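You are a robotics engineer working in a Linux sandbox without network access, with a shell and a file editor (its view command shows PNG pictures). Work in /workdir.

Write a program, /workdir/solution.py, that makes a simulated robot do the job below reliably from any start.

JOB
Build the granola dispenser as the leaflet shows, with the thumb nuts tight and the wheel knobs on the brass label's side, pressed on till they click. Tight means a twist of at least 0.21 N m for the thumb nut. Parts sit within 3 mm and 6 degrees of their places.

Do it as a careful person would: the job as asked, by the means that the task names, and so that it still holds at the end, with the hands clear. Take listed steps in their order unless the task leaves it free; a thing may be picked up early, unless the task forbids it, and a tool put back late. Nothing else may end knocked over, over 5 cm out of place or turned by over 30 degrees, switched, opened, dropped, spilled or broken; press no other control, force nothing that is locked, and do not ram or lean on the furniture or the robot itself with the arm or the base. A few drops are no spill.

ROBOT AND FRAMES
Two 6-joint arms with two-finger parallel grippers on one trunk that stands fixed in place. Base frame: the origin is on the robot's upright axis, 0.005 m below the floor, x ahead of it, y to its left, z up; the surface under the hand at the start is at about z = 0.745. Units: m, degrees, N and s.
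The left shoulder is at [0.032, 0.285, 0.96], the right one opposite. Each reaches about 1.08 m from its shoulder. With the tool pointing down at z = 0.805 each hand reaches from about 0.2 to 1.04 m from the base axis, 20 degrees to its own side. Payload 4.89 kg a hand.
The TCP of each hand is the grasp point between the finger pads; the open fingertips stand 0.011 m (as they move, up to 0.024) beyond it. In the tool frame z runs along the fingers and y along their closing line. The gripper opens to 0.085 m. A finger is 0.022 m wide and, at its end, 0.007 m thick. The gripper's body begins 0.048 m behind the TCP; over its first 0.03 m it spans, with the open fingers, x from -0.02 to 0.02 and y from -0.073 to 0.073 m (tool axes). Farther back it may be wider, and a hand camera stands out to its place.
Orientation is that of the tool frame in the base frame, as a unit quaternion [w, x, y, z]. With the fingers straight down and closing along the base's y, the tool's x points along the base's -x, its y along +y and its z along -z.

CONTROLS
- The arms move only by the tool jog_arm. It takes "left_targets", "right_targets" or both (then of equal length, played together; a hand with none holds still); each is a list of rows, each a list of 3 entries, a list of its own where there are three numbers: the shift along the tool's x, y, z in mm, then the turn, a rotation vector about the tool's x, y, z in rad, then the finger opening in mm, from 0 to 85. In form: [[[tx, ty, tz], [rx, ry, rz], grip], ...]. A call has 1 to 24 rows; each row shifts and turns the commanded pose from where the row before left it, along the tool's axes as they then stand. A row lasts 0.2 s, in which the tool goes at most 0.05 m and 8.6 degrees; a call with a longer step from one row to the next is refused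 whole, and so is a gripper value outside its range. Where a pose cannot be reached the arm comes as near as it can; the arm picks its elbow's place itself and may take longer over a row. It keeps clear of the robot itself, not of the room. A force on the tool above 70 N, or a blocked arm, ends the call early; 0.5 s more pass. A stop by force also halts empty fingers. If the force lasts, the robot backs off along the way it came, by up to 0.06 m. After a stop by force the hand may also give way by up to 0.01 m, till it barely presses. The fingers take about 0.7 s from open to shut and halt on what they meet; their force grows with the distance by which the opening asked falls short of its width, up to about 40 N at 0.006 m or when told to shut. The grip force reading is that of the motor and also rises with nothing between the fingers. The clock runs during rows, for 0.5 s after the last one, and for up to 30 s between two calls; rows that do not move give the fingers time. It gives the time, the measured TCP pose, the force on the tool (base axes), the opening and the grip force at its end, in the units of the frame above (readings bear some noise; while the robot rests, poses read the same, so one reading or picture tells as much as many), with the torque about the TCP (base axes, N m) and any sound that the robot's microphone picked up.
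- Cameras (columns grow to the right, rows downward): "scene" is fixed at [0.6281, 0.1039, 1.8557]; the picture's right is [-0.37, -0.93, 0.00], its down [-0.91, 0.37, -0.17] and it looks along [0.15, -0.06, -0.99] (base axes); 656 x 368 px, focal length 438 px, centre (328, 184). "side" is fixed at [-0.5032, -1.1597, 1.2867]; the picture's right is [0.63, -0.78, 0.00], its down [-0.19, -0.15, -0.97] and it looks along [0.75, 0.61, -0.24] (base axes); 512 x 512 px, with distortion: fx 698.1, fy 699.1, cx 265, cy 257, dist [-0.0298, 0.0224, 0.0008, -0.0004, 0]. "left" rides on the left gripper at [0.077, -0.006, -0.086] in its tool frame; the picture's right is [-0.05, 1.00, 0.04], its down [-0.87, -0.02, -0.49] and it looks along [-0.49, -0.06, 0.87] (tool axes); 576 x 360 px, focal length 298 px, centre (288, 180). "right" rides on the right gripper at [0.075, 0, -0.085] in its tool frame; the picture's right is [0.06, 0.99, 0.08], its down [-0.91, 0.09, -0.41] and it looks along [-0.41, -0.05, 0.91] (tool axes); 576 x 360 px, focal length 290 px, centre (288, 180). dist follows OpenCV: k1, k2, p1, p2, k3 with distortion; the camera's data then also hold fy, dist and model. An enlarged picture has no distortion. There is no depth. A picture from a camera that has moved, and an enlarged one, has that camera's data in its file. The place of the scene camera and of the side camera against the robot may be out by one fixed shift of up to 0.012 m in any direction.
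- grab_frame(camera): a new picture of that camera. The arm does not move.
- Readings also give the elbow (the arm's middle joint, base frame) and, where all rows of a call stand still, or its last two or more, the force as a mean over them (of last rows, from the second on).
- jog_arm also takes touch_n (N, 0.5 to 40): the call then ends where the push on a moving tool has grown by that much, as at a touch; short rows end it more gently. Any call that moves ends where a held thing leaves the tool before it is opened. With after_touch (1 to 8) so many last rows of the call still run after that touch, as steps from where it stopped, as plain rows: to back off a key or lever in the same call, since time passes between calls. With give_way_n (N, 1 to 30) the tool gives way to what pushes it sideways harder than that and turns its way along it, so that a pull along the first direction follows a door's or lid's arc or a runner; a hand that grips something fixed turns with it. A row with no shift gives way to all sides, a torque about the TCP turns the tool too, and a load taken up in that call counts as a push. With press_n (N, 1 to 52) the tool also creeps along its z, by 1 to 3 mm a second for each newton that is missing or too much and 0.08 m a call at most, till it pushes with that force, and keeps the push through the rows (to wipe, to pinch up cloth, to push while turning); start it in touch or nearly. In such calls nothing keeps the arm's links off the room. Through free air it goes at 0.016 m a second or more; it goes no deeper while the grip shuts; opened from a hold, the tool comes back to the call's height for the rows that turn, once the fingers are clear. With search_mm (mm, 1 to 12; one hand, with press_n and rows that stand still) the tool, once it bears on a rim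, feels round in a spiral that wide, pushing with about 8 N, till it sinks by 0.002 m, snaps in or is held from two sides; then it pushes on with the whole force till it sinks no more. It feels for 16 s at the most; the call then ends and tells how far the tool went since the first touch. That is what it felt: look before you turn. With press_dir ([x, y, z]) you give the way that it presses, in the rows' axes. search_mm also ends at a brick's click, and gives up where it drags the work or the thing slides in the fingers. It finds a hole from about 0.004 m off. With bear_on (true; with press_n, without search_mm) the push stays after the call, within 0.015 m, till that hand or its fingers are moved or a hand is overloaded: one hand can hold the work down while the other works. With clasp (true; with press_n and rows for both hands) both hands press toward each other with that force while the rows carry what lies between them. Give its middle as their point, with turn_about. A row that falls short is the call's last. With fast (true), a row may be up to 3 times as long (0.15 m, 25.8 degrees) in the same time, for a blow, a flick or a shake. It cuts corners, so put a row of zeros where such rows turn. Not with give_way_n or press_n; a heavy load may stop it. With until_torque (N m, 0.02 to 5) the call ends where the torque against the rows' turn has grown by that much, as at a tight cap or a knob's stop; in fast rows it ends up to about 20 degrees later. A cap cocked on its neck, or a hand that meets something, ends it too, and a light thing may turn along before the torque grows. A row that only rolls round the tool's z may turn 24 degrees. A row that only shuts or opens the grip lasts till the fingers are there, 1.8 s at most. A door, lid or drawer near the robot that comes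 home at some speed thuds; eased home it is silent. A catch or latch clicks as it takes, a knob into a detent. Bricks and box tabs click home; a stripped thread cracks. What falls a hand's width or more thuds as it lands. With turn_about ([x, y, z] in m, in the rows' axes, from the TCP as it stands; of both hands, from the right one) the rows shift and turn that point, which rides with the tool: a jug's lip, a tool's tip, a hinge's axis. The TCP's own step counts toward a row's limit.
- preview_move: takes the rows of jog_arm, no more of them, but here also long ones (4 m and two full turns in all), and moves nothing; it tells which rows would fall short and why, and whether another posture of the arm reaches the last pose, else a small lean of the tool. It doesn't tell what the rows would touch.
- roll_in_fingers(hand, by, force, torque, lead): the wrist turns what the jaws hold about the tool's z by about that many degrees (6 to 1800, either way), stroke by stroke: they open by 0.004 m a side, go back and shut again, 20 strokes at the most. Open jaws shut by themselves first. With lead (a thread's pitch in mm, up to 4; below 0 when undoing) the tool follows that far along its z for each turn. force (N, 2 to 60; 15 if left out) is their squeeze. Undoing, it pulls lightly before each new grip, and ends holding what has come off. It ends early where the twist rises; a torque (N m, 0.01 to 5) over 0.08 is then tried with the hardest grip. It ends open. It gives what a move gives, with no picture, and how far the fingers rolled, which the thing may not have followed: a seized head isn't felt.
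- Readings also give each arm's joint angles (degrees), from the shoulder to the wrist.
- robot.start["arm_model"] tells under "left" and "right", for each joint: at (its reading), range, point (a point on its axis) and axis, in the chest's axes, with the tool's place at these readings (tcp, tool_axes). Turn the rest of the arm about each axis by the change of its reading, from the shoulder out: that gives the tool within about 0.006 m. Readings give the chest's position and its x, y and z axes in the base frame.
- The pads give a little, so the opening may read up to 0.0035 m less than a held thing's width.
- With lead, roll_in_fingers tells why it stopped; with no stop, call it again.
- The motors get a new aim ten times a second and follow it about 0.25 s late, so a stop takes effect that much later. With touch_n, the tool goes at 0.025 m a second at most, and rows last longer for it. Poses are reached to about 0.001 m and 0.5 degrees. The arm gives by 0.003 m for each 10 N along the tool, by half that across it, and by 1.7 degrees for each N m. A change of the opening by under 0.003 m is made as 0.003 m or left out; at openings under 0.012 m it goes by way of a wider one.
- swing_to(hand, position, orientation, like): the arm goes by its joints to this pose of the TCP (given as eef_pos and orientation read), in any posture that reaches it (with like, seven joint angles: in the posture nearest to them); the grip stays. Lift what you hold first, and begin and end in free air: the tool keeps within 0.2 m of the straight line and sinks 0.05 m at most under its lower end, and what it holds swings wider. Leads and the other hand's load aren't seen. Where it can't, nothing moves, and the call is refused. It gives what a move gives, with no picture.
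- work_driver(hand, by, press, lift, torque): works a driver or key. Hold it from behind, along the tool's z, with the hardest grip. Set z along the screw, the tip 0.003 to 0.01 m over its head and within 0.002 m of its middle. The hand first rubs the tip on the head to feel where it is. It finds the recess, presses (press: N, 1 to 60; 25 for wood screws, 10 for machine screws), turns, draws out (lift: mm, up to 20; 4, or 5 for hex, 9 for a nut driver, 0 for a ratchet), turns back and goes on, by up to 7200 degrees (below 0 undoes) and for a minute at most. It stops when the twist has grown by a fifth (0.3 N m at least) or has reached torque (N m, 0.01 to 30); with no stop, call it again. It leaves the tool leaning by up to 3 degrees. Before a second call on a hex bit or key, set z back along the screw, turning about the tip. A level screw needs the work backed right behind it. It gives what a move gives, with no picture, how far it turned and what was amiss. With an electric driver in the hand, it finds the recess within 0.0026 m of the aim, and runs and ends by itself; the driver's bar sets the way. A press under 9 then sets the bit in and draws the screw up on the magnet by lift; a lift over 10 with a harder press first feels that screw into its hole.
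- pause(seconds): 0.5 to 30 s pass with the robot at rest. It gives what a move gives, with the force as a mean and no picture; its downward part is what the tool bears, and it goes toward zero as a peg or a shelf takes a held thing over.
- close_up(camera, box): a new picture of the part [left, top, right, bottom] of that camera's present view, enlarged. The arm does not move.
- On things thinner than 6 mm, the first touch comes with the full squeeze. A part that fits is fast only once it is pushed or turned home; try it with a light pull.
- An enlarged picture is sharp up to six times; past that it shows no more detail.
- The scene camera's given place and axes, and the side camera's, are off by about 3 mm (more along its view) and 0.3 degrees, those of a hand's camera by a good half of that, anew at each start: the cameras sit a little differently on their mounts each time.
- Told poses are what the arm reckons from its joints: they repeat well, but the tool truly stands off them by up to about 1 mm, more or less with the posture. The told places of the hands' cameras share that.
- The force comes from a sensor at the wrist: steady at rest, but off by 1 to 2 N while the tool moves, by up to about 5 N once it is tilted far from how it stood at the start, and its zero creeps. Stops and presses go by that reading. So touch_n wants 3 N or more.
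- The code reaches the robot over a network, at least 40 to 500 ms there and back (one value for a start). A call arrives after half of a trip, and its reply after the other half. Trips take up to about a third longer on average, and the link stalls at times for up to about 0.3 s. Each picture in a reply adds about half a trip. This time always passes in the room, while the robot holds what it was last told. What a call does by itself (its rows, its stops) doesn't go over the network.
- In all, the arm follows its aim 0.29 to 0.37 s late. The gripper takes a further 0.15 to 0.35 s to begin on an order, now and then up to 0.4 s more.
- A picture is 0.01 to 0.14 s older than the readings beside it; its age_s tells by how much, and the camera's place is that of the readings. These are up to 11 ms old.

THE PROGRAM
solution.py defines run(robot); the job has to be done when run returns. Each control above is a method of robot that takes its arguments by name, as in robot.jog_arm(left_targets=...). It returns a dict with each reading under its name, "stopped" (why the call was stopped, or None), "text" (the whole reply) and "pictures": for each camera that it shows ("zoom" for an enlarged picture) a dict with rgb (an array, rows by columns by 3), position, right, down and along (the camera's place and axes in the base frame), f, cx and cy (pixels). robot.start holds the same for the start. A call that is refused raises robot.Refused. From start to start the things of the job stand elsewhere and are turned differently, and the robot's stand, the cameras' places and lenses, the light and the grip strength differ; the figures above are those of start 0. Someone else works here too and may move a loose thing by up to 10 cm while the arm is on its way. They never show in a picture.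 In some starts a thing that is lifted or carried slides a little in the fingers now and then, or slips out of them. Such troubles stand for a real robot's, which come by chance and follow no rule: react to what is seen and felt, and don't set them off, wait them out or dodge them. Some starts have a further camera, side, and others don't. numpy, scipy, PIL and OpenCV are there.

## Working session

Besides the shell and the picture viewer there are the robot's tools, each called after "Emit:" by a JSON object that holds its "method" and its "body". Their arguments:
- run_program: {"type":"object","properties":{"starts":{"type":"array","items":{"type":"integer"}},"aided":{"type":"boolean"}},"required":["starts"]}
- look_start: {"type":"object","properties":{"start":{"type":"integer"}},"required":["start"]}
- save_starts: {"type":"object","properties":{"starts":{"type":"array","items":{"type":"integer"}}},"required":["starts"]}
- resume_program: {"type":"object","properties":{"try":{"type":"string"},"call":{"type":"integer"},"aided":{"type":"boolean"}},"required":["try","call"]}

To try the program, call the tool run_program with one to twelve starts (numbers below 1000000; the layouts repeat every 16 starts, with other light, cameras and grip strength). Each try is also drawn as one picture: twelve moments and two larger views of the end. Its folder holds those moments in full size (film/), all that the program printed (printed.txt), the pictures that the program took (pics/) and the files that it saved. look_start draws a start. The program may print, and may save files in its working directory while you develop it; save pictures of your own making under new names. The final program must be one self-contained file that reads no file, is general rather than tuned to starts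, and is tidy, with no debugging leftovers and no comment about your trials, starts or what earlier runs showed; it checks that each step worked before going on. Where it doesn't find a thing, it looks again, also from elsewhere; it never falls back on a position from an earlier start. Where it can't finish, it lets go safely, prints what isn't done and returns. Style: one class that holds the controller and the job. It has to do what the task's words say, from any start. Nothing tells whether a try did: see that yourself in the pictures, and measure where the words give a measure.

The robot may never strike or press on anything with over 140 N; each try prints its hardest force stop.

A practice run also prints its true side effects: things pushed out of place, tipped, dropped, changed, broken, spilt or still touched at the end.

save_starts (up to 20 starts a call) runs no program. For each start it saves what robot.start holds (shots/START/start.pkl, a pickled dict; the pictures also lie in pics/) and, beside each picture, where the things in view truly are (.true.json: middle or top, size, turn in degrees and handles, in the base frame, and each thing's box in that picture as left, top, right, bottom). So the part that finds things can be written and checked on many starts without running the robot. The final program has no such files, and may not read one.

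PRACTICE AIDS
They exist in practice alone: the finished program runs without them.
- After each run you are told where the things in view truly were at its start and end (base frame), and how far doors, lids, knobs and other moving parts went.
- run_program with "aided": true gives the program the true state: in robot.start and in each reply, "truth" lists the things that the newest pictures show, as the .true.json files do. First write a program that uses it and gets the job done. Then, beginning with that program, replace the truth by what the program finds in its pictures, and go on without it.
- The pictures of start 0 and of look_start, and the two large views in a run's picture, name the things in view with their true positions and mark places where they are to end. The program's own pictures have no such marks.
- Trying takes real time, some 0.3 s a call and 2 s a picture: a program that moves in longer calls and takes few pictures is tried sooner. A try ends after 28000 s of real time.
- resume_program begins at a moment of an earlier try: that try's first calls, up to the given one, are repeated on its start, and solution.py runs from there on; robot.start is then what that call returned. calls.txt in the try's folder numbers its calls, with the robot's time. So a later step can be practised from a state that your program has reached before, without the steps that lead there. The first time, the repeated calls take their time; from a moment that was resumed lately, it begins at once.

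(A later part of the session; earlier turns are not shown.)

```bash
cd /workdir && cat src/30_plan.py
```

```text
    # ------------------------------------------------------------------------------- planning

    def holds(self, kind):
        """The ways to hold a part, each with the tool's pose in the part's frame."""
        for way, flip, tilt in itertools.product(GRIPS[kind], (0, 180), TILTS):
            if flip and not any(way.middle[:2]):
                continue
            width, pose = way.width * self.scale * MM, turn("y", tilt) @ DOWN
            pad = carry(pose @ shift(z=fingertip(width)), PAD)
            pose[2, 3] = -way.depth * self.scale * MM - pad[:, 2].min()
            pose[0, 3] = -pad[np.abs(pad[:, 2] + pose[2, 3]) < 2 * MM, 0].mean()
            contact = self.at(*way.middle) @ turn("z", way.spin + flip) @ turn("y", way.pitch)
            yield SimpleNamespace(pose=contact @ pose, width=width, tilt=tilt, cost=way.cost, middle=contact[:3, 3])

    @staticmethod
    def twists(kind, seated):
        """The turns that leave a part as good as it was."""
        if kind == "wheel":
            return [turn("y", angle) for angle in (range(-60, 61, 10) if seated else [0])]
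        return [turn("z", angle) for angle in range(0, 360, 15 if kind in ROUND else 180)]

    def effort(self, hand, pose, opening, things, via=()):
        """What it costs to come in to a pose along the tool's axis, and by way of other poses; infinite where it can't be done."""
        way = []
        for stop in (pose, pose @ shift(z=-0.035), pose @ shift(z=-APPROACH), *via):
            way.append(arm_joints(hand, stop))
            if way[-1] is None or abs(way[-1][5]) > 160:
                return np.inf
        least = 0.1
        for joints in way:
            least = min(least, self.room(hand, joints, opening, things, alone=True))
            if least < 1.0 * MM:
                return np.inf
        elbow = min(joints[2] for joints in way)
        return (max(0, 6 - least / MM) * 0.6 + max(0, 30 - elbow) * 0.12 + abs(way[0][5]) / 300
                + (angle_between(pose[:3, 2], -UP) / 45) ** 2)

    def grasp(self, hand, hold, thing, pose, others, seated=False):
        """The best way for a hand to have a thing at a pose with a given hold, among other things."""
        best = SimpleNamespace(hand=hand, hold=hold, pose=pose, twist=None, cost=np.inf)
        if seated and (hold.cost >= MAKESHIFT or thing.kind == "nut" and hold.tilt):
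            return best
        for twist in self.twists(thing.kind, seated):
            things = others + [SimpleNamespace(kind=thing.kind, pose=pose @ twist)]
            via = [pose @ self.at(z=SEATS[thing.kind][2]) @ shift(z=STANDOFF) @ twist @ hold.pose] if seated else []
            cost = hold.cost / 2 + self.effort(hand, pose @ twist @ hold.pose, min(hold.width + SLACK, 0.085), things, via)
            if cost < best.cost:
                best.twist, best.cost = twist, cost
        best.cost += 0.4 * self.parked(hand)
        return best

    def grasps(self, thing, pose, others, seated=False):
        """One grasp for each hand and hold, always in the same order."""
        for hold, hand in itertools.product(self.holds(thing.kind), HANDS):
            yield self.grasp(hand, hold, thing, pose, others, seated)

    def reachable(self, thing, others):
        return any(grasp.cost < 6 for grasp in self.grasps(thing, thing.pose, others))

    @staticmethod
    def cheapest(grasps, count=3):
        return sorted((grasp for grasp in grasps if grasp.cost < np.inf), key=lambda grasp: grasp.cost)[:count]

    def inland(self, points):
        """How far points lie inside the stretch of the table that the parts were laid out on."""
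        return -(points[..., :2] @ self.bounds[:, :2].T + self.bounds[:, 2]).max(-1)

    def spots(self, thing, rest, period):
        """Free poses on the table to set a thing down at, turned within a period, at the roomiest and nearest places."""
        points = np.mgrid[0.5:1:0.02, -0.7:0.7:0.02, self.table:self.table:1j].reshape(3, -1).T
        points = points[self.inland(points) > 0.035]
        room = np.min([distance_to(BODIES[one.kind], carry(inv(self.sized(one.pose)), points + height * UP))
                       for one in self.standing(thing) for height in (0.005, 0.07)], axis=0)
        merit = np.minimum(room, 0.11) - 0.1 * np.linalg.norm(points[:, :2] - [0.62, 0], axis=1)
        chosen = []
        for point in points[np.argsort(-merit)]:
            if len(chosen) < 8 and all(np.linalg.norm(point - other) > 0.08 for other in chosen):
                chosen.append(point)
        poses = [shift(*point) @ turn("z", angle) @ rest for point in chosen for angle in range(0, period, 20)]
        return [pose for pose in poses if self.leeway(thing, pose) > 0.012]

    def leeway(self, thing, pose):
        """How far from other things a thing would be at a pose."""
        corners = carry(self.sized(pose), self.corners[thing.kind])
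        return self.room_around(np.c_[corners, np.zeros(len(corners))], self.standing(thing))

    def detours(self, thing, ends=None):
        """Plans that move a thing to where it can be taken for one of the given grasps, or else from straight above."""
        others, rest = self.standing(thing), next(self.rests(thing.kind))
        takes = self.cheapest(self.grasps(thing, thing.pose, others))
        if ends is None:
            ends = [SimpleNamespace(hand=hand, hold=next(self.holds(thing.kind)), cost=0) for hand in HANDS]
        for spot in self.spots(thing, rest, self.period(thing.kind, rest)) if takes and ends else ():
            onward = min(self.grasp(end.hand, end.hold, thing, spot, others).cost + 2 * end.cost for end in ends)
            for take in takes if onward < np.inf else ():
                leave = self.grasp(take.hand, take.hold, thing, spot, others)
                yield SimpleNamespace(thing=thing, take=take, leave=leave, cost=take.cost + leave.cost + onward + 2)

    def rightings(self, thing):
        """Plans that turn a toppled thing about the closing line: upright, or else onto its side, where it can be stood up."""
        others = self.standing(thing)

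        def onward(spot):
            slant = shift(*self.middle(thing.kind, spot)) @ turn("z", heading(spot[:3, 2])) @ turn("y", 45) @ DOWN @ shift(z=-0.02)
            return min(10, *(self.effort(hand, slant @ turn("z", flip), 0.05, others) for hand in HANDS for flip in (0, 180)))

        for take, lean in itertools.product(self.cheapest(self.grasps(thing, thing.pose, others), 24), (0, -70, 70, -90, 90)):
            rest = shift(z=0.004) @ self.lying(thing.kind, nudge([0, 0, 0, *np.radians(lean) * take.hold.pose[:3, 1]]))
            for spot in self.spots(thing, rest, 360)[:36] if angle_between((rest @ take.hold.pose)[:3, 2], -UP) < 61 else ():
                cost = take.cost + self.effort(take.hand, spot @ take.hold.pose, take.hold.width + SLACK, others)
                if cost < np.inf:
                    yield SimpleNamespace(thing=thing, take=take, leave=SimpleNamespace(pose=spot, twist=np.eye(4)),
                                          cost=cost + (abs(lean) / 7 + onward(spot) if lean else 0))

    def clearings(self, things, seat=None):
        """Plans that move away another thing, which bars the way to one of the things or to their seat."""
        for other in (one for one in self.standing(*things) if one.side is None and one.kind in GRIPS):
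            if any(self.reachable(thing, self.standing(thing, other)) for thing in things) and (
                    seat is None or self.cheapest(self.grasps(things[0], seat, self.standing(other), seated=True))):
                yield from (plan for plan in self.detours(other) if gap(plan.leave.pose, other.pose)[0] > 0.1)

    def plan(self, things, seat):
        """Chooses a thing and the grasps to take and to leave it.

        That is one of the given things, to its seat or to a better pose on the table, or a thing that bars the way.
        """
        toppled = [thing for thing in things if angle_between(thing.pose[:3, 2], UP) > 32]
        if toppled:
            things, plans = toppled, [plan for thing in toppled for plan in self.rightings(thing)]
        else:
            ends = list(self.grasps(things[0], seat, self.standing(), seated=True))
            plans = [SimpleNamespace(thing=thing, take=take, leave=leave, cost=take.cost + 2 * leave.cost) for thing in things
                     for take, leave in zip(self.grasps(thing, thing.pose, self.standing(thing)), ends)]
            if min(plan.cost for plan in plans) > 7:
                plans += [plan for thing in things for plan in self.detours(thing, self.cheapest(ends))]
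        if not self.cheapest(plans):
            plans = self.clearings(things, seat)
        for plan in self.cheapest(plans):
            note('plan cost', round(plan.cost, 2), plan.take.hand, 'tilt', plan.take.hold.tilt, 'w', round(plan.take.hold.width, 3), plan.thing.kind, 'direct', plan.leave.pose is seat)
            return plan
        for thing in things:
            thing.lost = True
        raise RuntimeError(f"no arm can bring a {things[0].kind} to its place")

    def strain(self, pose):
        """How far out of easy reach the work on the nuts and knobs lies when the base stands at a pose."""
        points = carry(self.sized(pose), np.array([(POST, 0, 0), (-POST, 0, 0), (BAY, -185, 0), (-BAY, -185, 0)]) * MM)
        return max(0.0, cdist(points[:, :2], [SHOULDER[hand][:2] for hand in HANDS]).min(1).max() - EASY_REACH)

    def plan_draw(self):
        """The grasp on the bridge and the shortest slide that bring the dispenser within reach."""
        base, bridge = self.part("base"), self.part("bridge")
        others = [thing for thing in self.standing() if thing.side is None]
        takes = self.cheapest(self.grasps(bridge, bridge.pose, self.standing(bridge)), 8)
        centre = shift(*base.pose[:3, 3])
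        moves = [(np.linalg.norm(way) + abs(angle) / 500, shift(*way) @ centre @ turn("z", angle) @ inv(centre))
                 for way in self.grid(np.eye(3)[:2], 0.3, 0.015) for angle in range(-90, 91, 10)]
        for _, move in sorted(moves, key=lambda one: one[0] + 6 * self.strain(one[1] @ base.pose)):
            sweep = (carry(self.sized(pose), self.corners["base"]) for pose in self.line(base.pose, move @ base.pose, 0.02)[::-1])
            if all(self.inland(corners).min() > -0.02 and self.room_around(np.pad(corners, ((0, 0), (0, 1))), others) > 0.01
                   for corners in sweep):
                for take in takes:
                    if self.effort(take.hand, move @ bridge.pose @ take.twist @ take.hold.pose, 0.075, others) < np.inf:
                        return take, move
        raise RuntimeError("the dispenser can't be brought within reach")
```

```bash
cd /workdir && cat src/40_job.py
```

```text
    # ------------------------------------------------------------------------------- handling

    def part(self, kind, side=0):
        """The part of that kind that sits on one side (-1 or 1) of the dispenser, or None."""
        return next((thing for thing in self.things if thing.kind == kind and thing.side in (0, side)), None)

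    def loose(self, kind):
        return [thing for thing in self.things if thing.kind == kind and thing.side is None]

    def follow(self, move):
        """Notes that the dispenser has moved, with all that is on it."""
        for thing in self.things:
            if thing.side is not None:
                thing.pose = move @ thing.pose

    def height(self, kind, mounted):
        return self.table + self.scale * MM * (SEATS[kind][1] if mounted and kind in SEATS else RESTING[kind])

    def seat(self, kind, side):
        """The pose that a part is to end in, from the present pose of the part that bears it, or else of the base."""
        bearer = self.part(SEATS[kind][0], side) or self.part("base")
        pose = bearer.pose @ shift(z=self.height(kind, True) - self.height(bearer.kind, True))
        if pose[:3, 1] @ self.part("base").pose[:3, 1] < 0:
            pose = pose @ turn("z", 180)
        pose = pose @ self.at({"bridge": 0, "nut": POST}.get(kind, BAY) * (side - bearer.side))
        return pose @ AXLE @ self.at(z=31) if kind == "knob" else pose

    def screens(self, thing):
        """What may hide a thing from a camera: the things near it and those in the hands."""
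        near = [(one.kind, one.pose) for one in self.standing(thing) if gap(one.pose, thing.pose)[0] < 0.3]
        near += [(one.kind, self.tool(hand) @ one.in_hand) for hand, one in self.held.items()
                 if one is not None and one is not thing]
        return [((BODIES if kind == "hopper" else DRAWINGS)[kind], self.sized(pose)) for kind, pose in near]

    def look_at(self, hand, thing, reach, swing, flips=(0,)):
        """Corrects a thing's pose by the hand's camera. Tells whether it is there."""
        view = self.snap(hand, self.around(thing.kind, thing.pose, reach + 0.004))
        below = self.height(thing.kind, thing.side is not None) - thing.pose[2, 3]
        expected = shift(z=below * (abs(below) < 3 * MM and thing.pose[2, 2] > 0.999)) @ thing.pose
        pose, share = best_of(self.locate(view, thing.kind, expected @ turn("z", flip), reach, swing, self.screens(thing))
                              for flip in flips)
        note('look', thing.kind, 'moved', pp(inv(thing.pose) @ pose))
        if share > SEEN:
            thing.pose = pose
        return share > SEEN

    def confirm(self, hand, thing, reach, swing):
        """Corrects a thing's pose, or gives it up as lost. A part that bears others tells where the dispenser is."""
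        before = thing.pose
        if not self.look_at(hand, thing, reach, swing, FLIPS.get(thing.kind, [0]) if thing.side is None else [0]):
            thing.lost = True
            self.part("base").lost = thing.side is not None
            raise RuntimeError(f"the {thing.kind} isn't where it was")
        if gap(thing.pose, before)[1] > 90:
            raise RuntimeError(f"the {thing.kind} lies the other way round")
        if thing.side is not None and thing.kind in [seat[0] for seat in SEATS.values()]:
            seen = thing.pose
            self.follow(self.level(seen, 0) @ inv(self.level(before, 0)))
            thing.pose = seen

    def look_in_hand(self, hand):
        """Measures how the held part sits in the fingers: it may have slid outward."""
        thing = self.held[hand]
        view = self.snap(hand, self.around(thing.kind, self.tool(hand) @ thing.in_hand, 0.012))
        pose = view.tool @ thing.in_hand
        frame = view.tool @ shift(*carry(thing.in_hand, thing.hold.middle))
        slides = self.grid(frame[:3, [0, 2]].T, 0.013, MM)
        rough = self.search([view], thing.kind, [pose], slides[slides @ frame[:3, 2] > -1.5 * MM])
        spread = (3, 0.4, 3, 0.7, 0.7, 0.7)
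        kept = self.refine([view], thing.kind, pose, spread, frame=frame, reaches=(1.0, 0.8, 0.5))
        slid = self.refine([view], thing.kind, rough, spread, frame=frame)
        pose, share = slid if slid[1] > kept[1] + 0.1 else kept
        note('in hand change', pp(inv(frame) @ pose @ inv(thing.in_hand) @ inv(view.tool) @ frame))
        if share < SEEN:
            raise RuntimeError(f"the {thing.kind} doesn't sit well in the fingers")
        thing.in_hand = inv(view.tool) @ pose

    def back_off(self, hand):
        self.slide(hand, self.aim[hand] @ shift(z=-APPROACH), 0.012, still=1)

    def pick(self, thing, grasp):
        """Shuts the fingers on a thing."""
        hand, hold = grasp.hand, grasp.hold
        thing.pose = thing.pose @ grasp.twist
        self.park(self.other(hand))
        self.opening[hand] = min(hold.width + SLACK, 0.085)
        self.travel(hand, thing.pose @ hold.pose @ shift(z=-APPROACH))
        self.confirm(hand, thing, 0.012, 8)
        goal = thing.pose @ hold.pose
        self.slide(hand, goal @ shift(z=-0.045))
        if not self.slide(hand, goal, 0.005, still=1, touch_n=5)["stopped"] and self.look_at(hand, thing, 0.004, 3):
            if gap(self.tool(hand), thing.pose @ hold.pose)[0] > 1.5 * MM:
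                self.slide(hand, thing.pose @ hold.pose, 0.003, touch_n=5)
            self.set_fingers(hand, 0)
            note('width', self.width(hand), hold.width)
            if -3.5 * MM < self.width(hand) - hold.width < 2.5 * MM and self.width(hand) > 0.7 * MM:
                thing.in_hand, thing.hold, self.held[hand] = inv(hold.pose), hold, thing
                return
            self.set_fingers(hand, hold.width + SLACK)
        thing.lost = True
        self.slide(hand, goal @ shift(z=-APPROACH), 0.012)
        raise RuntimeError(f"the fingers missed the {thing.kind}")

    def vantage(self, hand, near, thing):
        """A pose close to a given one from which the hand's camera sees much of a thing, past what the hand holds."""
        lens, load = self.lenses[hand], self.held[hand]
        mounted = [(BODIES[one.kind], self.sized(one.pose)) for one in self.standing(thing) if one.side is not None]
        best, best_merit = near, -1.0
        for way, bearing, up in [(0, 0, 0)] + list(itertools.product((0.04, 0.08, 0.12), range(0, 360, 45), (0, 0.04))):
            pose = shift(*turn("z", heading(near[:3, 1]) + bearing)[:2, 0] * way, up) @ near
            screens = mounted + [(finger_screen(self.width(hand)), pose)]
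            if load is not None:
                screens.append((BODIES[load.kind], pose @ self.sized(load.in_hand)))
            view = SimpleNamespace(pose=pose @ self.mount[hand], f=lens["f"], centre=np.array([lens["cx"], lens["cy"]]),
                                   size=np.array(lens["rgb"].shape[1::-1]), screens=screens)
            merit = len(self.outline(view, thing.kind, self.sized(thing.pose))[0]) * (1 - 2.5 * (way + up))
            if merit > best_merit and self.free(hand, pose, 0.012):
                best, best_merit = pose, merit
        return best

    def bring(self, grasp, side):
        """Brings the held part to the mouth of its seat. Gives the seat."""
        hand, thing = grasp.hand, self.held[grasp.hand]
        bearer, depth = self.part(SEATS[thing.kind][0], side), SEATS[thing.kind][2] * self.scale * MM

        def before_seat(way):
            return self.seat(thing.kind, side) @ shift(z=depth + way) @ grasp.twist @ inv(thing.in_hand)

        self.travel(hand, self.vantage(hand, before_seat(STANDOFF), bearer))
        self.confirm(hand, bearer, 0.008, 3)
        self.look_in_hand(hand)
        self.travel(hand, before_seat(STANDOFF))
        self.settle(hand, before_seat(0.004), carry(self.sized(thing.in_hand), self.corners[thing.kind]), 0.7 * MM)
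        return self.seat(thing.kind, side)

    def short(self, hand, seat):
        """How far the held part still is from being home."""
        return (inv(seat) @ self.tool(hand) @ self.held[hand].in_hand)[2, 3]

    def advance(self, hand, seat, way, **options):
        return self.slide(hand, shift(*-way * seat[:3, 2]) @ self.aim[hand], 0.0025 if way > 0 else 0.006, **options)

    def hook(self, hand, seat):
        """Starts a close fit by one corner: dips that corner, draws it snug, and levels the part about it."""
        kind = self.held[hand].kind
        length, width, outward = MOUTHS[kind]
        corner = seat @ self.at(length / 2, width / 2, SEATS[kind][2])
        rest = inv(corner @ shift(z=0.004)) @ self.aim[hand]
        stops = [corner @ nudge([aside * outward * MM, aside * outward * MM, height * MM, -dip / width, dip / length, 0]) @ rest
                 for aside, height, dip in ((1.6, 3, 4.5), (1.6, -2.8, 4.5), (-1.6, -2.8, 4.5), (-1.6, -3.5, 0), (0, -4, 0))]
        self.slide(hand, stops[0], still=1)
        self.jog(hand, [pose for a, b in zip(stops, stops[1:]) for pose in self.line(a, b, 0.002, 2) + [b]], touch_n=8)

    def insert(self, hand, seat):
        """Eases the held part into its seat, feeling round for the opening if it sticks. Tells whether it is home."""
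        home = min(0.4 * SEATS[self.held[hand].kind][2], 2.5) * MM
        way = (-self.tool(hand)[:3, :3].T @ seat[:3, 2]).tolist()
        note('at mouth', pp(inv(seat) @ self.tool(hand) @ self.held[hand].in_hand))
        if self.held[hand].kind in MOUTHS:
            self.hook(hand, seat)
            note('after hook', pp(inv(seat) @ self.tool(hand) @ self.held[hand].in_hand))
        self.advance(hand, seat, self.short(hand, seat) + 0.005, touch_n=6)
        note('after descent', pp(inv(seat) @ self.tool(hand) @ self.held[hand].in_hand))
        if self.short(hand, seat) > home:
            self.jog(hand, [], still=5 + int(self.short(hand, seat) / 0.003), press_n=7, press_dir=way)
            note('after press', pp(inv(seat) @ self.tool(hand) @ self.held[hand].in_hand))
        if self.short(hand, seat) > home:
            self.jog(hand, [], still=3, press_n=8, press_dir=way, search_mm=3)
            note('after search', pp(inv(seat) @ self.tool(hand) @ self.held[hand].in_hand))
        return -4 * MM < self.short(hand, seat) < home

    def work_down(self, hand, seat):
        """Lowers the held bridge over its studs. Tells whether it is home.

        Where it sticks, the hand yields to what pushes it sideways and moves it to and fro under a light push.
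        """
        way, unloaded = -self.tool(hand)[:3, :3].T @ seat[:3, 2], self.wrench(hand)
        note('at mouth', pp(inv(seat) @ self.tool(hand) @ self.held[hand].in_hand))
        self.advance(hand, seat, self.short(hand, seat) + 0.005, touch_n=4)
        note('after descent', pp(inv(seat) @ self.tool(hand) @ self.held[hand].in_hand))
        for reach, bearing in itertools.product((2, 3, 4), (90, 0, 45, 135)):
            if self.short(hand, seat) < 2 * MM:
                break
            push = self.wrench(hand) - unloaded
            eased = shift(*0.3 * MM * push[:2]) @ self.aim[hand] @ nudge([0, 0, 0, *-0.03 * push[5] * way])
            swing = np.outer(np.sin(np.linspace(0, 2 * np.pi, 21)), (seat @ turn("z", bearing))[:3, 0] * reach * MM)
            self.jog(hand, [shift(*aside) @ eased for aside in swing], still=2, press_n=5, press_dir=way.tolist())
            note('after wiggle', pp(inv(seat) @ self.tool(hand) @ self.held[hand].in_hand))
        return abs(self.short(hand, seat)) < 3 * MM

    def thread(self, hand, seat, entered):
        """Feels for the pin that the held part goes over, with light touches. Tells whether it has gone over it."""
        before = self.aim[hand]
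        for aside, bearing in [(0, 0)] + [(1.3, bearing) for bearing in (90, 270, 30, 210, 150, 330)]:
            self.settle(hand, shift(*(seat @ turn("z", bearing))[:3, 0] * aside * MM) @ before)
            touched = self.advance(hand, seat, self.short(hand, seat) + 0.006, touch_n=4)["stopped"]
            note('thread', aside, bearing, pp(inv(seat) @ self.tool(hand) @ self.held[hand].in_hand))
            if self.short(hand, seat) < entered:
                return bool(touched)
            self.advance(hand, seat, -0.004)
        return False

    def slip_on(self, hand, seat):
        """Pushes the held knob over its axle as far as it goes lightly."""
        done = self.thread(hand, seat, 3.5 * MM)
        self.advance(hand, seat, -0.001)
        return done

    def screw_on(self, hand, seat):
        """Starts the held nut on its stud and turns it till it is tight. Tells whether it is; one that jams is taken off."""
        if not self.thread(hand, seat, 10.5 * MM):
            return False
        rolled = 0
        while rolled < RUN_DOWN[1]:
            reply = self.roll(hand, 1800, lead=PITCH, torque=TORQUE)
            rolled += abs(reply["fingers rolled"])
            note('rolled', self.short(hand, seat), int(rolled))
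            if "torque asked" in reply["text"] and rolled > RUN_DOWN[0]:
                return True
            if reply["stopped"]:
                break
        for _ in range(4):
            if self.roll(hand, -1800, lead=-PITCH, torque=2 * TORQUE)["stopped"]:
                break
        self.set_fingers(hand, 0)
        return False

    def roll(self, hand, degrees, **options):
        reply = self.call("roll_in_fingers", hand=hand, by=degrees, **options)
        self.aim[hand], self.opening[hand] = self.tool(hand), self.width(hand)
        return reply

    def release(self, hand, pose):
        """Leaves the held part at the pose that it rests in."""
        thing, self.held[hand] = self.held[hand], None
        thing.pose = pose
        self.set_fingers(hand, thing.hold.width + SLACK)
        self.back_off(hand)

    def set_down(self, hand, pose):
        """Sets the held part on the table."""
        self.travel(hand, shift(z=STANDOFF) @ pose @ inv(self.held[hand].in_hand))
        self.advance(hand, np.eye(4), 0.04, touch_n=4)
        self.release(hand, pose)

    def put_in(self, grasp, side):
        """Puts the held part into its seat, and sees that it stays there."""
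        hand, thing = grasp.hand, self.held[grasp.hand]
        for _ in range(2):
            seat = self.bring(grasp, side)
            if {"bridge": self.work_down, "nut": self.screw_on, "knob": self.slip_on}.get(thing.kind, self.insert)(hand, seat):
                break
            self.advance(hand, seat, self.short(hand, seat) - SEATS[thing.kind][2] * MM - STANDOFF)
        else:
            raise RuntimeError(f"the {thing.kind} doesn't go in")
        thing.side = side
        self.release(hand, seat @ grasp.twist)
        if thing.kind != "knob":  # a knob is proved by its click
            self.confirm(hand, thing, 0.006, 3)
        note('result', pp(inv(seat) @ thing.pose))

    # -------------------------------------------------------------------------------- the job
    # Each step tells whether it is finished; it is begun anew till it is.

    def move_over(self, plan):
        turned_over = angle_between(plan.thing.pose[:3, 2], UP) > 32
        self.pick(plan.thing, plan.take)
        self.set_down(plan.take.hand, plan.leave.pose @ plan.leave.twist)
        plan.thing.lost = turned_over

    def fetch_from_behind(self, kind):
        """Fetches forward the parts that those of a kind would bar the way to, once they are in their places."""
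        coming = [SimpleNamespace(kind=kind, pose=self.seat(kind, side)) for side in (-1, 1)]
        fixed = [thing for thing in self.things if thing.side is not None or thing.kind == "leaflet"]
        for thing in self.standing(*fixed) * 2:
            others = self.standing(thing)
            if not self.reachable(thing, others + coming) and (self.reachable(thing, others) or not self.reachable(thing, fixed + coming)):
                for plan in self.cheapest(self.detours(thing), 1) or self.cheapest(self.clearings([thing]), 1):
                    note('plan cost', round(plan.cost, 2), plan.take.hand, 'tilt', plan.take.hold.tilt, 'w', 0, plan.thing.kind, 'direct', False)
                    self.move_over(plan)
        return True

    def add(self, kind, side):
        """Adds a part to the dispenser, or first makes a move on the table that helps toward that."""
        if self.part(kind, side) is None:
            seat = self.seat(kind, side)
            plan = self.plan(self.loose(kind), seat)
            if plan.leave.pose is seat:
                self.pick(plan.thing, plan.take)
                self.put_in(plan.leave, side)
            else:
                self.move_over(plan)
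        return self.part(kind, side) is not None

    def draw_near(self):
        """Slides the dispenser by its bridge plate to where both nuts and both knobs can be reached."""
        base, bridge = self.part("base"), self.part("bridge")
        if self.strain(base.pose) > 0.015:
            take, move = self.plan_draw()
            hand, goal = take.hand, move @ bridge.pose @ take.twist @ take.hold.pose
            note('draw', pp(inv(base.pose) @ move @ base.pose), self.strain(base.pose), self.strain(move @ base.pose), take.hold.tilt)
            self.pick(bridge, take)
            before, self.held[hand] = self.tool(hand), None
            self.jog(hand, self.line(self.aim[hand], shift(z=before[2, 3] - goal[2, 3]) @ goal, 0.005, 2), still=1, touch_n=25)
            self.follow(self.level(self.tool(hand) @ inv(before) @ base.pose, base.pose[2, 3]) @ inv(base.pose))
            self.set_fingers(hand, take.hold.width + SLACK)
            self.back_off(hand)
            self.confirm(hand, base, 0.008, 3)
        return True

    @staticmethod
    def level(pose, height):
        """A pose set upright, at a height."""
        return shift(*pose[:2, 3], height) @ turn("z", heading(pose[:3, 1]) - 90)

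    def squeeze(self, side):
        """Presses a knob on between the fingers of one hand: one on its face, the other on the axle's far end."""
        knob = self.part("knob", side)
        things = self.standing(knob, self.part("wheel", side))

        def astride(stance, aside=0.0, back=0.0):
            return self.seat("wheel", side) @ self.at(y=aside - 13.5) @ stance @ shift(z=-0.006 - back)

        stances = [turn("y", tilt) @ DOWN @ turn("z", flip) for tilt in TILTS for flip in (0, 180)]
        hand, stance = min(itertools.product(HANDS, stances),
                           key=lambda one: self.parked(one[0]) + self.effort(one[0], astride(one[1]), 0.085, things))
        self.park(self.other(hand))
        self.opening[hand] = 0.085
        self.travel(hand, astride(stance, -4, APPROACH))
        self.confirm(hand, self.part("chute", side), 0.008, 3)
        self.settle(hand, astride(stance, -4, 0.045))
        # The open fingers barely span both, so they pass the knob's rim first and then feel their way past the axle.
        blocked = self.slide(hand, astride(stance, -4, 0.012), 0.004, touch_n=4)["stopped"]
        for aside in () if blocked else (0, 1, -1, 2):
            self.slide(hand, astride(stance, aside, 0.012), 0.002)
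            self.settle(hand, astride(stance, aside, 0.012))
            if not self.slide(hand, astride(stance, aside), 0.003, touch_n=4)["stopped"]:
                self.opening[hand] = 0.055
                self.jog(hand, [], still=5)
                note('squeeze', self.width(hand), 0.081 * self.scale, self.snaps, aside)
                if self.width(hand) < 0.075 * self.scale:
                    knob.side, knob.lost = None, True
                self.set_fingers(hand, 0.085)
                break
        self.slide(hand, self.aim[hand] @ shift(z=-0.012), 0.004)
        self.slide(hand, astride(stance, -2, 0.016), 0.002)
        self.back_off(hand)

    def fit_knob(self, kind, side):
        """Adds a knob and squeezes it till it clicks."""
        if self.part(kind, side) is None:
            self.snaps = 0
        if self.add(kind, side) and not self.snaps:
            self.squeeze(side)
        return self.snaps > 0 and self.part(kind, side) is not None

    def empty_hands(self):
        """Puts what a hand still holds back where it was taken, or else at a free place."""
        for hand, thing in self.held.items():
            if thing is not None:
                poses = [thing.pose] + self.spots(thing, next(self.rests(thing.kind)), 360)
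                self.set_down(hand, next((pose for pose in poses if self.effort(
                    hand, pose @ inv(thing.in_hand), thing.hold.width + SLACK, self.standing()) < np.inf), thing.pose))
                thing.lost = True

    def attempt(self, step, *arguments):
        """Does a step. After a mishap it empties the hands, looks for what is lost and begins anew, unless the same keeps happening."""
        troubles = []
        for _ in range(14):
            try:
                self.empty_hands()
                self.find_lost()
                if step(*arguments):
                    return True
            except (RuntimeError, self.robot.Refused) as trouble:
                troubles.append(str(trouble))
                if troubles.count(str(trouble)) > 3:
                    break
                print(f"Trying again: {trouble}.")
        return False

    def clear_off(self):
        """Lets go of everything and takes both arms away from the work."""
        for step in (self.empty_hands, lambda: self.park("left"), lambda: self.park("right")):
            try:
                step()
            except (RuntimeError, self.robot.Refused) as trouble:
                print(f"Not clear of the work: {trouble}.")

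    def steps(self):
        """The leaflet's steps in their order, each with its name, method and arguments. The farther side comes first."""
        far = 1 if self.part("base").pose[0, 0] > 0 else -1

        def pair(kind, method=self.add):
            return [(f"first {kind}", method, kind, far), (f"second {kind}", method, kind, -far)]

        return [*pair("dish"), ("bridge", self.add, "bridge", 0), ("drawing the base near", self.draw_near), *pair("nut"),
                ("making ready for the chutes", self.fetch_from_behind, "chute"), *pair("chute"),
                *pair("wheel"), *pair("knob", self.fit_knob),
                ("making ready for the hoppers", self.fetch_from_behind, "hopper"), *pair("hopper"), *pair("lid")]

    def build(self):
        left = [("the whole job, as the parts or the label weren't found",)]
        if self.attempt(self.survey) and self.attempt(self.read_label):
            left = self.steps()
            while left and self.attempt(*left[0][1:]):
                del left[0]
        self.clear_off()
        print("Not done: " + ", ".join(step[0] for step in left) + "." if left else "The dispenser is built.")
```

```bash
cd /workdir && cat src/15_look.py src/20_fit.py
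```

```text
    # ------------------------------------------------------------------------------- pictures

    @staticmethod
    def camera_pose(picture):
        pose = shift(*picture["position"])
        pose[:3, :3] = Rotation.from_matrix(np.array([picture["right"], picture["down"], picture["along"]]).T).as_matrix()
        return pose

    def snap(self, camera, points=None):
        """A new view from a camera, enlarged as far as the given points allow."""
        lens = self.lenses[camera]
        size = np.array(lens["rgb"].shape[1::-1])
        part = 1.0
        if points is not None:
            pose = self.tool(camera) @ self.mount[camera] if camera in HANDS else self.camera_pose(lens)
            whole = SimpleNamespace(f=lens["f"], centre=np.array([lens["cx"], lens["cy"]]))
            where = np.clip(self.pixels(whole, carry(inv(pose @ self.lens_error[camera]), points)), 0, size)
            part = max((np.ptp(where, axis=0) / size).max(), 1 / 6)
        if part > 0.9:
            picture = self.call("grab_frame", camera=camera)["pictures"][camera]
        else:
            corner = np.clip((where.min(0) + where.max(0) - part * size) / 2, 0, size * (1 - part))
            frame = [int(value) for value in (*corner, *(corner + part * size))]
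            picture = self.call("close_up", camera=camera, box=frame)["pictures"]["zoom"]
        return self.view(camera, picture)

    def view(self, camera, picture):
        told = self.camera_pose(picture)
        view = SimpleNamespace(camera=camera, told=told, pose=told @ self.lens_error[camera], screens=[], levels={},
                               f=picture["f"], size=np.array(picture["rgb"].shape[1::-1]),
                               centre=np.array([picture["cx"], picture["cy"]]) - 0.5,
                               image=cv2.GaussianBlur(np.asarray(picture["rgb"], np.float32), (0, 0), 0.7))
        if camera in HANDS:
            view.tool = told @ inv(self.mount[camera])
            view.screens.append((finger_screen(self.width(camera)), view.tool))
        return view

    def middle(self, kind, pose):
        return carry(self.sized(pose), (self.corners[kind].min(0) + self.corners[kind].max(0)) / 2)

    def rests(self, kind):
        """The poses in which a part may lie over a point of the table, the upright one first."""
        yield self.at(z=RESTING[kind])
        for axis, degrees in TOPPLED.get(kind, ()):
            yield self.lying(kind, turn(axis, degrees))

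    @staticmethod
    def period(kind, rest):
        """After how many degrees about the upright a resting part looks the same again."""
        return 360 if kind == "wheel" or abs(rest[2, 2]) < 0.99 else 1 if kind in ROUND else 180

    def lying(self, kind, rotation):
        lowest = carry(self.sized(rotation), self.corners[kind])[:, 2].min()
        return shift(*-self.middle(kind, rotation)[:2], -lowest) @ rotation

    def around(self, kind, pose, margin):
        """Points that enclose a part with a margin."""
        corners = carry(self.sized(pose), self.corners[kind])
        return np.concatenate([corners + margin * way for way in np.concatenate([np.eye(3), -np.eye(3)])[[0, 1, 3, 4]]])

    @staticmethod
    def edge_maps(image):
        """For eight directions, how clearly an edge of that direction passes at or next to each pixel."""
        slope_x, slope_y = (cv2.Sobel(image, cv2.CV_32F, *order) / 8 for order in ((1, 0), (0, 1)))
        xx, yy, xy = (slope_x ** 2).sum(2), (slope_y ** 2).sum(2), (slope_x * slope_y).sum(2)
        contrast = np.sqrt(xx + yy) / (image.mean(2) + 40)
        strength, doubled = contrast ** 2 / (contrast ** 2 + 0.06 ** 2), np.arctan2(-2 * xy, yy - xx)
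        maps = []
        for direction in np.arange(8) * np.pi / 4:
            match = np.nan_to_num(strength * np.maximum(np.cos(doubled - np.float32(direction)), 0) ** 2)
            match = cv2.dilate(match, np.ones((3, 3)))
            maps.append(cv2.GaussianBlur(match, (0, 0), 0.7) - 0.5 * cv2.blur(match, (21, 21)))
        return np.array(maps)

    def scores(self, view, kind, poses, shifts, screens, grain):
        """How well a part suits a view's edges at each pose (rows) with each shift (columns, base frame)."""
        depth = np.linalg.norm(self.middle(kind, poses[0]) - view.pose[:3, 3])
        shrink = min(1.0, depth / view.f / grain)
        maps = self.edge_maps(cv2.resize(view.image, None, fx=shrink, fy=shrink, interpolation=cv2.INTER_AREA))
        maps[:, [0, -1]] = maps[:, :, [0, -1]] = 0
        limit = np.array(maps.shape[:0:-1]) - 1
        local_shifts = (shifts @ view.pose[:3, :3]).astype(np.float32)
        scores = np.zeros((len(poses), len(shifts)))
        for row, pose in enumerate(poses):
            points, along = self.outline(view, kind, self.sized(pose), screens, shifts.max() * view.f / depth)
            if len(points) < 15:
                continue
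            chosen = np.linspace(0, len(points) - 1, min(len(points), 130)).astype(int)
            to_camera = inv(view.pose) @ self.sized(pose)
            local = carry(to_camera, points[chosen])
            tangent = self.pixels(view, carry(to_camera, (points + MM * along)[chosen])) - self.pixels(view, local)
            direction = np.round(heading(tangent.T) / 22.5).astype(int) % 8
            where = (self.pixels(view, local.astype(np.float32) + local_shifts[:, None]) + 0.5) * shrink
            where = np.clip(where, 0, limit).astype(int)
            scores[row] = maps[direction, where[..., 1], where[..., 0]].mean(1)
        return scores

    def search(self, views, kind, poses, shifts, screens=(), grain=0.7 * MM):
        """Tries each pose with each shift, and gives the one that suits the views' edges best."""
        scores = sum(self.scores(view, kind, poses, shifts, screens, grain) for view in views)
        row, column = np.unravel_index(scores.argmax(), scores.shape)
        return shift(*shifts[column]) @ poses[row]

    @staticmethod
    def grid(directions, reach, step=1.4 * MM):
        """Shifts along two or three directions that fill a circle or a ball."""
        steps = np.arange(-int(reach / step), int(reach / step) + 1) * step
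        shifts = np.array(list(itertools.product(steps, repeat=len(directions)))) @ directions
        return shifts[np.linalg.norm(shifts, axis=1) <= reach]

    def refine(self, views, kind, pose, spread, screens=(), frame=None, reaches=(2.0, 1.2, 0.8, 0.5)):
        """Fits a part's pose; spread is how far it may be off along (mm) and about (degrees) the frame's axes."""
        frame = pose if frame is None else frame
        rest = self.sized(inv(frame) @ pose)
        spread = np.r_[np.array(spread[:3]) * MM, np.radians(spread[3:])]
        six, share = self.fit(views, kind, lambda x: frame @ nudge(x) @ rest, spread, screens, reaches)
        return frame @ nudge(six) @ inv(frame) @ pose, share

    def locate(self, view, kind, pose, reach, swing, screens=(), height=0.7, coarse=1.0):
        """Finds a standing thing within reach (m) and swing (degrees) of a pose. Gives its pose and the share of its edges seen."""
        step = np.degrees(coarse * 1.6 * MM / np.abs(self.corners[kind][:, :2]).max())
        count = 0 if kind in ROUND else int(swing / step)
        centre = shift(*pose[:3, 3])
        poses = [centre @ turn("z", i * step) @ inv(centre) @ pose for i in range(-count, count + 1)]
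        shifts = self.grid(np.eye(3)[:2], reach, coarse * 1.4 * MM)
        rough = self.search([view], kind, poses, shifts, screens, coarse * 0.7 * MM)

        def best(*starts):
            return best_of(self.refine([view], kind, start, (3 * coarse, 3 * coarse, height, 0.05, 0.05, 3), screens,
                                       shift(*start[:3, 3]), coarse * np.array([2.0, 1.2, 0.8, 0.5])) for start in starts)

        pose, share = best(rough, pose)
        if share < 0.7:  # one edge of a thin wall may have been taken for the other
            pose, share = best(pose, *(pose @ turn("z", way) @ shift(2.5 * MM) @ turn("z", -way) for way in (0, 90, 180, 270)))
        return pose, share

    def viewpoint(self, hand, point, bearing, lean, distance):
        """The tool pose from which the hand's camera looks at a point along a bearing, leaning from straight down."""
        sight = unit(self.mount[hand][:3, :3] @ [0, -0.2, 1])
        pose = turn("z", bearing) @ turn("y", np.degrees(np.arctan2(-sight[0], sight[2])) - lean) @ DOWN
        pose[:3, 3] = point - pose[:3, :3] @ (self.mount[hand][:3, 3] + distance * sight)
        return pose

    def calibrate(self, hand):
        """Learns from the open fingers' pads how the hand's camera truly sits. Tells whether they were seen well."""
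        self.set_fingers(hand, 0.085)
        self.lens_error[hand] = np.eye(4)
        view = self.snap(hand, carry(self.tool(hand), self.edges["pads"][0] * 1.2))
        view.screens = []
        size, self.scale = self.scale, 1.0
        rough = self.search([view], "pads", [view.tool], self.grid(np.eye(3), 0.009, 0.7 * MM))
        pads, share = self.refine([view], "pads", rough, (2, 2, 2, 0.01, 0.01, 0.01))
        self.scale = size
        if share > 0.65:
            self.lens_error[hand] = inv(view.pose) @ view.tool @ inv(pads) @ view.pose
        note('lens', pp(self.lens_error[hand]))
        return share > 0.65

    def gauge(self, views, thing):
        """Fits a part's pose and size to views from several sides. Gives them and the share of its edges seen."""
        first, _ = self.locate(views[0], thing.kind, thing.pose, 0.025, 4, height=10)
        first, _ = self.refine(views[:1], thing.kind, first, (3, 3, 10, 0.05, 0.05, 1), reaches=(5, 3, 2, 1))
        eye, fits = views[0].pose[:3, 3], []
        for grown in np.arange(-0.06, 0.061, 0.01):
            pose = shift(*grown * (first[:3, 3] - eye)) @ first
            x, share = self.fit(
                views, thing.kind, lambda x: self.sized(pose @ nudge(x)) @ np.diag([1 + grown + x[6]] * 3 + [1]),
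                (0.005, 0.005, 0.005, 0.001, 0.001, 0.02, 0.01), reaches=(8, 5, 3, 2, 1.2))
            fits.append((pose @ nudge(x), self.scale * (1 + grown + x[6]), share))
        return best_of(fits)

    def look_round(self, thing, sides):
        """Views of a thing by the nearer hand, from sides given as bearing, lean and distance, as far as it reaches."""
        middle = self.middle(thing.kind, thing.pose)
        hand, views = HANDS[int(middle[1] < 0)], []
        self.park(self.other(hand))
        for aside, lean, distance in sides:
            tries = (self.viewpoint(hand, middle, heading(middle - SHOULDER[hand]) + part * aside, lean + more, distance + back)
                     for part in (1, 0.7, 0.4) for more in (0, -10, 10, 20, 30) for back in (0, 0.05, 0.1))
            pose = next((pose for pose in tries if self.free(hand, pose, 0.03) and self.in_sight(pose @ self.mount[hand], thing, middle[None])), None)
            if pose is not None:
                self.travel(hand, pose)
                views.append(self.snap(hand, self.around(thing.kind, thing.pose, 0.025)))
        return views

    def in_sight(self, camera_pose, thing, points):
        """Whether nothing else hides points of a thing from a camera."""
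        eye = camera_pose[:3, 3]
        return not any(hides(shape, carry(inv(at), points), carry(inv(at), eye)).any() for shape, at in self.screens(thing))

    def measure(self, thing):
        """Learns the parts' size and the table's height by looking at a part from three sides."""
        views = self.look_round(thing, ((0, 5, 0.38), (0, -15, 0.24), (0, 40, 0.26)))
        pose, scale, share = self.gauge(views, thing) if len(views) > 1 else (None, None, 0.0)
        if share < 0.7:
            raise RuntimeError(f"the {thing.kind} couldn't be measured")
        thing.pose, self.scale, self.table = pose, scale, pose[2, 3]

    def make_out(self, views, thing):
        """The pose in which a thing lies, on whichever face, and the evidence for that."""
        kind, screens, fits = thing.kind, self.screens(thing), []
        step = min(15, np.degrees(6 * MM / np.ptp(self.corners[kind], axis=0).max()))

        def fit(start):
            """Edges that are found speak for a pose; missing ones, floating and sinking speak against it."""
            centre = shift(*self.middle(kind, start))
            pose, _ = self.refine(views, kind, start, (5, 5, 5, 8, 8, 8), screens, centre, (5, 3, 2, 1.2, 0.8))
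            drawing = self.sized(pose)
            weights = np.concatenate([self.trace(view, inv(view.pose) @ drawing, *self.outline(view, kind, drawing, screens), 1.5)[2]
                                      for view in views])
            afloat = min(self.leeway(thing, pose), carry(drawing, self.corners[kind])[:, 2].min() - self.table)
            return pose, max(0, (weights - 0.25).sum()) * np.exp(-(afloat / 0.01) ** 2)

        for rest in self.rests(kind):
            poses = [shift(*self.middle(kind, thing.pose)) @ turn("z", angle) @ shift(*-self.middle(kind, rest)) @ rest
                     for angle in np.arange(0, self.period(kind, rest), step)]
            fits.append(fit(self.search(views, kind, poses, self.grid(np.eye(3), 0.023, 2.5 * MM), screens, 1.4 * MM)))
        note('rests', [round(f[1]) for f in fits])
        pose, _ = best_of(fits)
        centre = shift(*self.middle(kind, pose))
        fits += [fit(centre @ turn("z", way) @ turn("x", 12) @ turn("z", -way) @ inv(centre) @ pose) for way in range(0, 360, 60)]
        return best_of(fits)

    def examine(self, thing):
        """Looks closely at how a thing lies. Tells whether it is there."""
        views = self.look_round(thing, ((-60, 35, 0.26), (0, 10, 0.26), (60, 35, 0.26)))
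        thing.pose, evidence = self.make_out(views, thing) if len(views) > 1 else (thing.pose, 0.0)
        note('examined', thing.kind, round(evidence), len(views), pp(thing.pose))
        return evidence > PROVEN and any(self.coloured(view, thing.kind, thing.pose) > 0.3 for view in views)
    # -------------------------------------------------------------------------- fitting edges

    @staticmethod
    def pixels(view, local):
        """Columns and rows of points that are given in the camera's frame."""
        return view.f * local[..., :2] / np.maximum(local[..., 2:], 0.01) + view.centre

    @staticmethod
    def sample(image, pixels):
        if not len(pixels):
            return np.zeros(pixels.shape[:-1] + image.shape[2:])
        flat = pixels.reshape(len(pixels), -1, 2).astype(np.float32)
        values = cv2.remap(image, flat, None, cv2.INTER_LINEAR, borderMode=cv2.BORDER_REPLICATE)
        return values.reshape(pixels.shape[:-1] + image.shape[2:])

    def sized(self, pose):
        """The pose of a drawing, with the size that the parts have at this start."""
        return pose @ np.diag([self.scale, self.scale, self.scale, 1.0])

    def outline(self, view, kind, drawing, screens=(), margin=0.0):
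        """The edge points of a part (drawing: its sized pose) that a view shows, and their directions."""
        shape = DRAWINGS[kind]
        eye = view.pose[:3, 3]
        local_eye = carry(inv(drawing), eye)
        points, along = map(np.concatenate, zip(self.edges[kind], flanks(shape, local_eye, 1.5 * MM)))
        world = carry(drawing, points)
        where = self.pixels(view, carry(inv(view.pose), world))
        shown = ((where > 3 - margin) & (where < view.size - 4 + margin)).all(1)
        shown &= np.abs((unit(points - local_eye) * along).sum(1)) < 0.97
        shown &= ~hides(shape, points, local_eye)
        for screen, pose in list(screens) + view.screens:
            shown &= ~hides(screen, carry(inv(pose), world), carry(inv(pose), eye))
        return points[shown], along[shown]

    def trace(self, view, to_camera, points, along, reach):
        """Looks to both sides of each edge point, by reach pixels, for an edge in the picture."""
        where = self.pixels(view, carry(to_camera, points))
        tangent = unit(self.pixels(view, carry(to_camera, points + MM * along)) - where)
        normal = tangent[:, ::-1] * [1, -1]
        steps = np.arange(-np.ceil(reach) - 1.5, np.ceil(reach) + 1.6, 0.5)
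        grid = (where[:, None, None] + normal[:, None, None] * steps[:, None, None]
                + tangent[:, None, None] * np.arange(-2, 3)[:, None])
        profile = self.sample(view.image, grid).mean(2)
        slope = np.linalg.norm(profile[:, 2:] - profile[:, :-2], axis=2)
        before, here, after = slope[:, :-2], slope[:, 1:-1], slope[:, 2:]
        contrast = here / (profile[:, 2:-2].mean(2) + 40)
        peak = (here >= before) & (here > after) & (contrast > 0.02)
        offset = steps[2:-2] + 0.25 * (after - before) / np.maximum(2 * here - before - after, 1e-6)
        merit = peak * np.sqrt(contrast) * np.exp(-(steps[2:-2] / reach) ** 2)
        best = np.arange(len(points)), merit.argmax(1)
        weight = peak[best] * contrast[best] / (contrast[best] + 0.05)
        return where + normal * np.where(peak[best], offset[best], 0)[:, None], normal, weight

    def fit(self, views, kind, place, spread, screens=(), reaches=(3.0, 1.5, 0.8, 0.5)):
        """Finds the numbers x for which the drawing, at the sized pose place(x), lies on the views' edges.

        Each number is expected within its spread of zero; reaches are how far (mm) each round looks for edges.
        Gives the numbers and the share of edge points found, in the direction where that is least.
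        """
        spread = np.array(spread, float)
        x, share = np.zeros(len(spread)), 0.0
        for reach in reaches:
            traced = []
            for view in views:
                to_camera = inv(view.pose) @ place(x * spread)
                points, along = self.outline(view, kind, place(x * spread), screens)
                if len(points) > 8:
                    span = max(1.5, reach * MM * view.f / np.median(carry(to_camera, points)[:, 2]))
                    traced.append((view, points, *self.trace(view, to_camera, points, along, span), np.full(len(points), span)))
            if not traced:
                break
            normals, weight, span = (np.concatenate([row[i] for row in traced]) for i in (3, 4, 5))

            def misses(values):
                pose = place(values * spread)
                return np.concatenate([((self.pixels(view, carry(inv(view.pose) @ pose, points)) - found) * normal).sum(1)
                                       for view, points, found, normal, _, _ in traced])

            miss = misses(x)
            slopes = np.stack([(misses(x + 1e-3 * step) - miss) / 1e-3 for step in np.eye(len(x))], 1)
            for _ in range(6):
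                trust = 0.25 * weight / (1 + (4 * miss / span) ** 2) ** 2
                step = np.linalg.solve(slopes.T @ (slopes * trust[:, None]) + np.eye(len(x)), -slopes.T @ (trust * miss) - x)
                x, miss = x + step, miss + slopes @ step
            met = normals[(weight > 0) & (np.abs(miss) < np.maximum(1.0, 0.7 * span))]
            share = np.linalg.eigvals(np.linalg.solve(normals.T @ normals + np.eye(2), met.T @ met)).real.min()
        return x * spread, share
```

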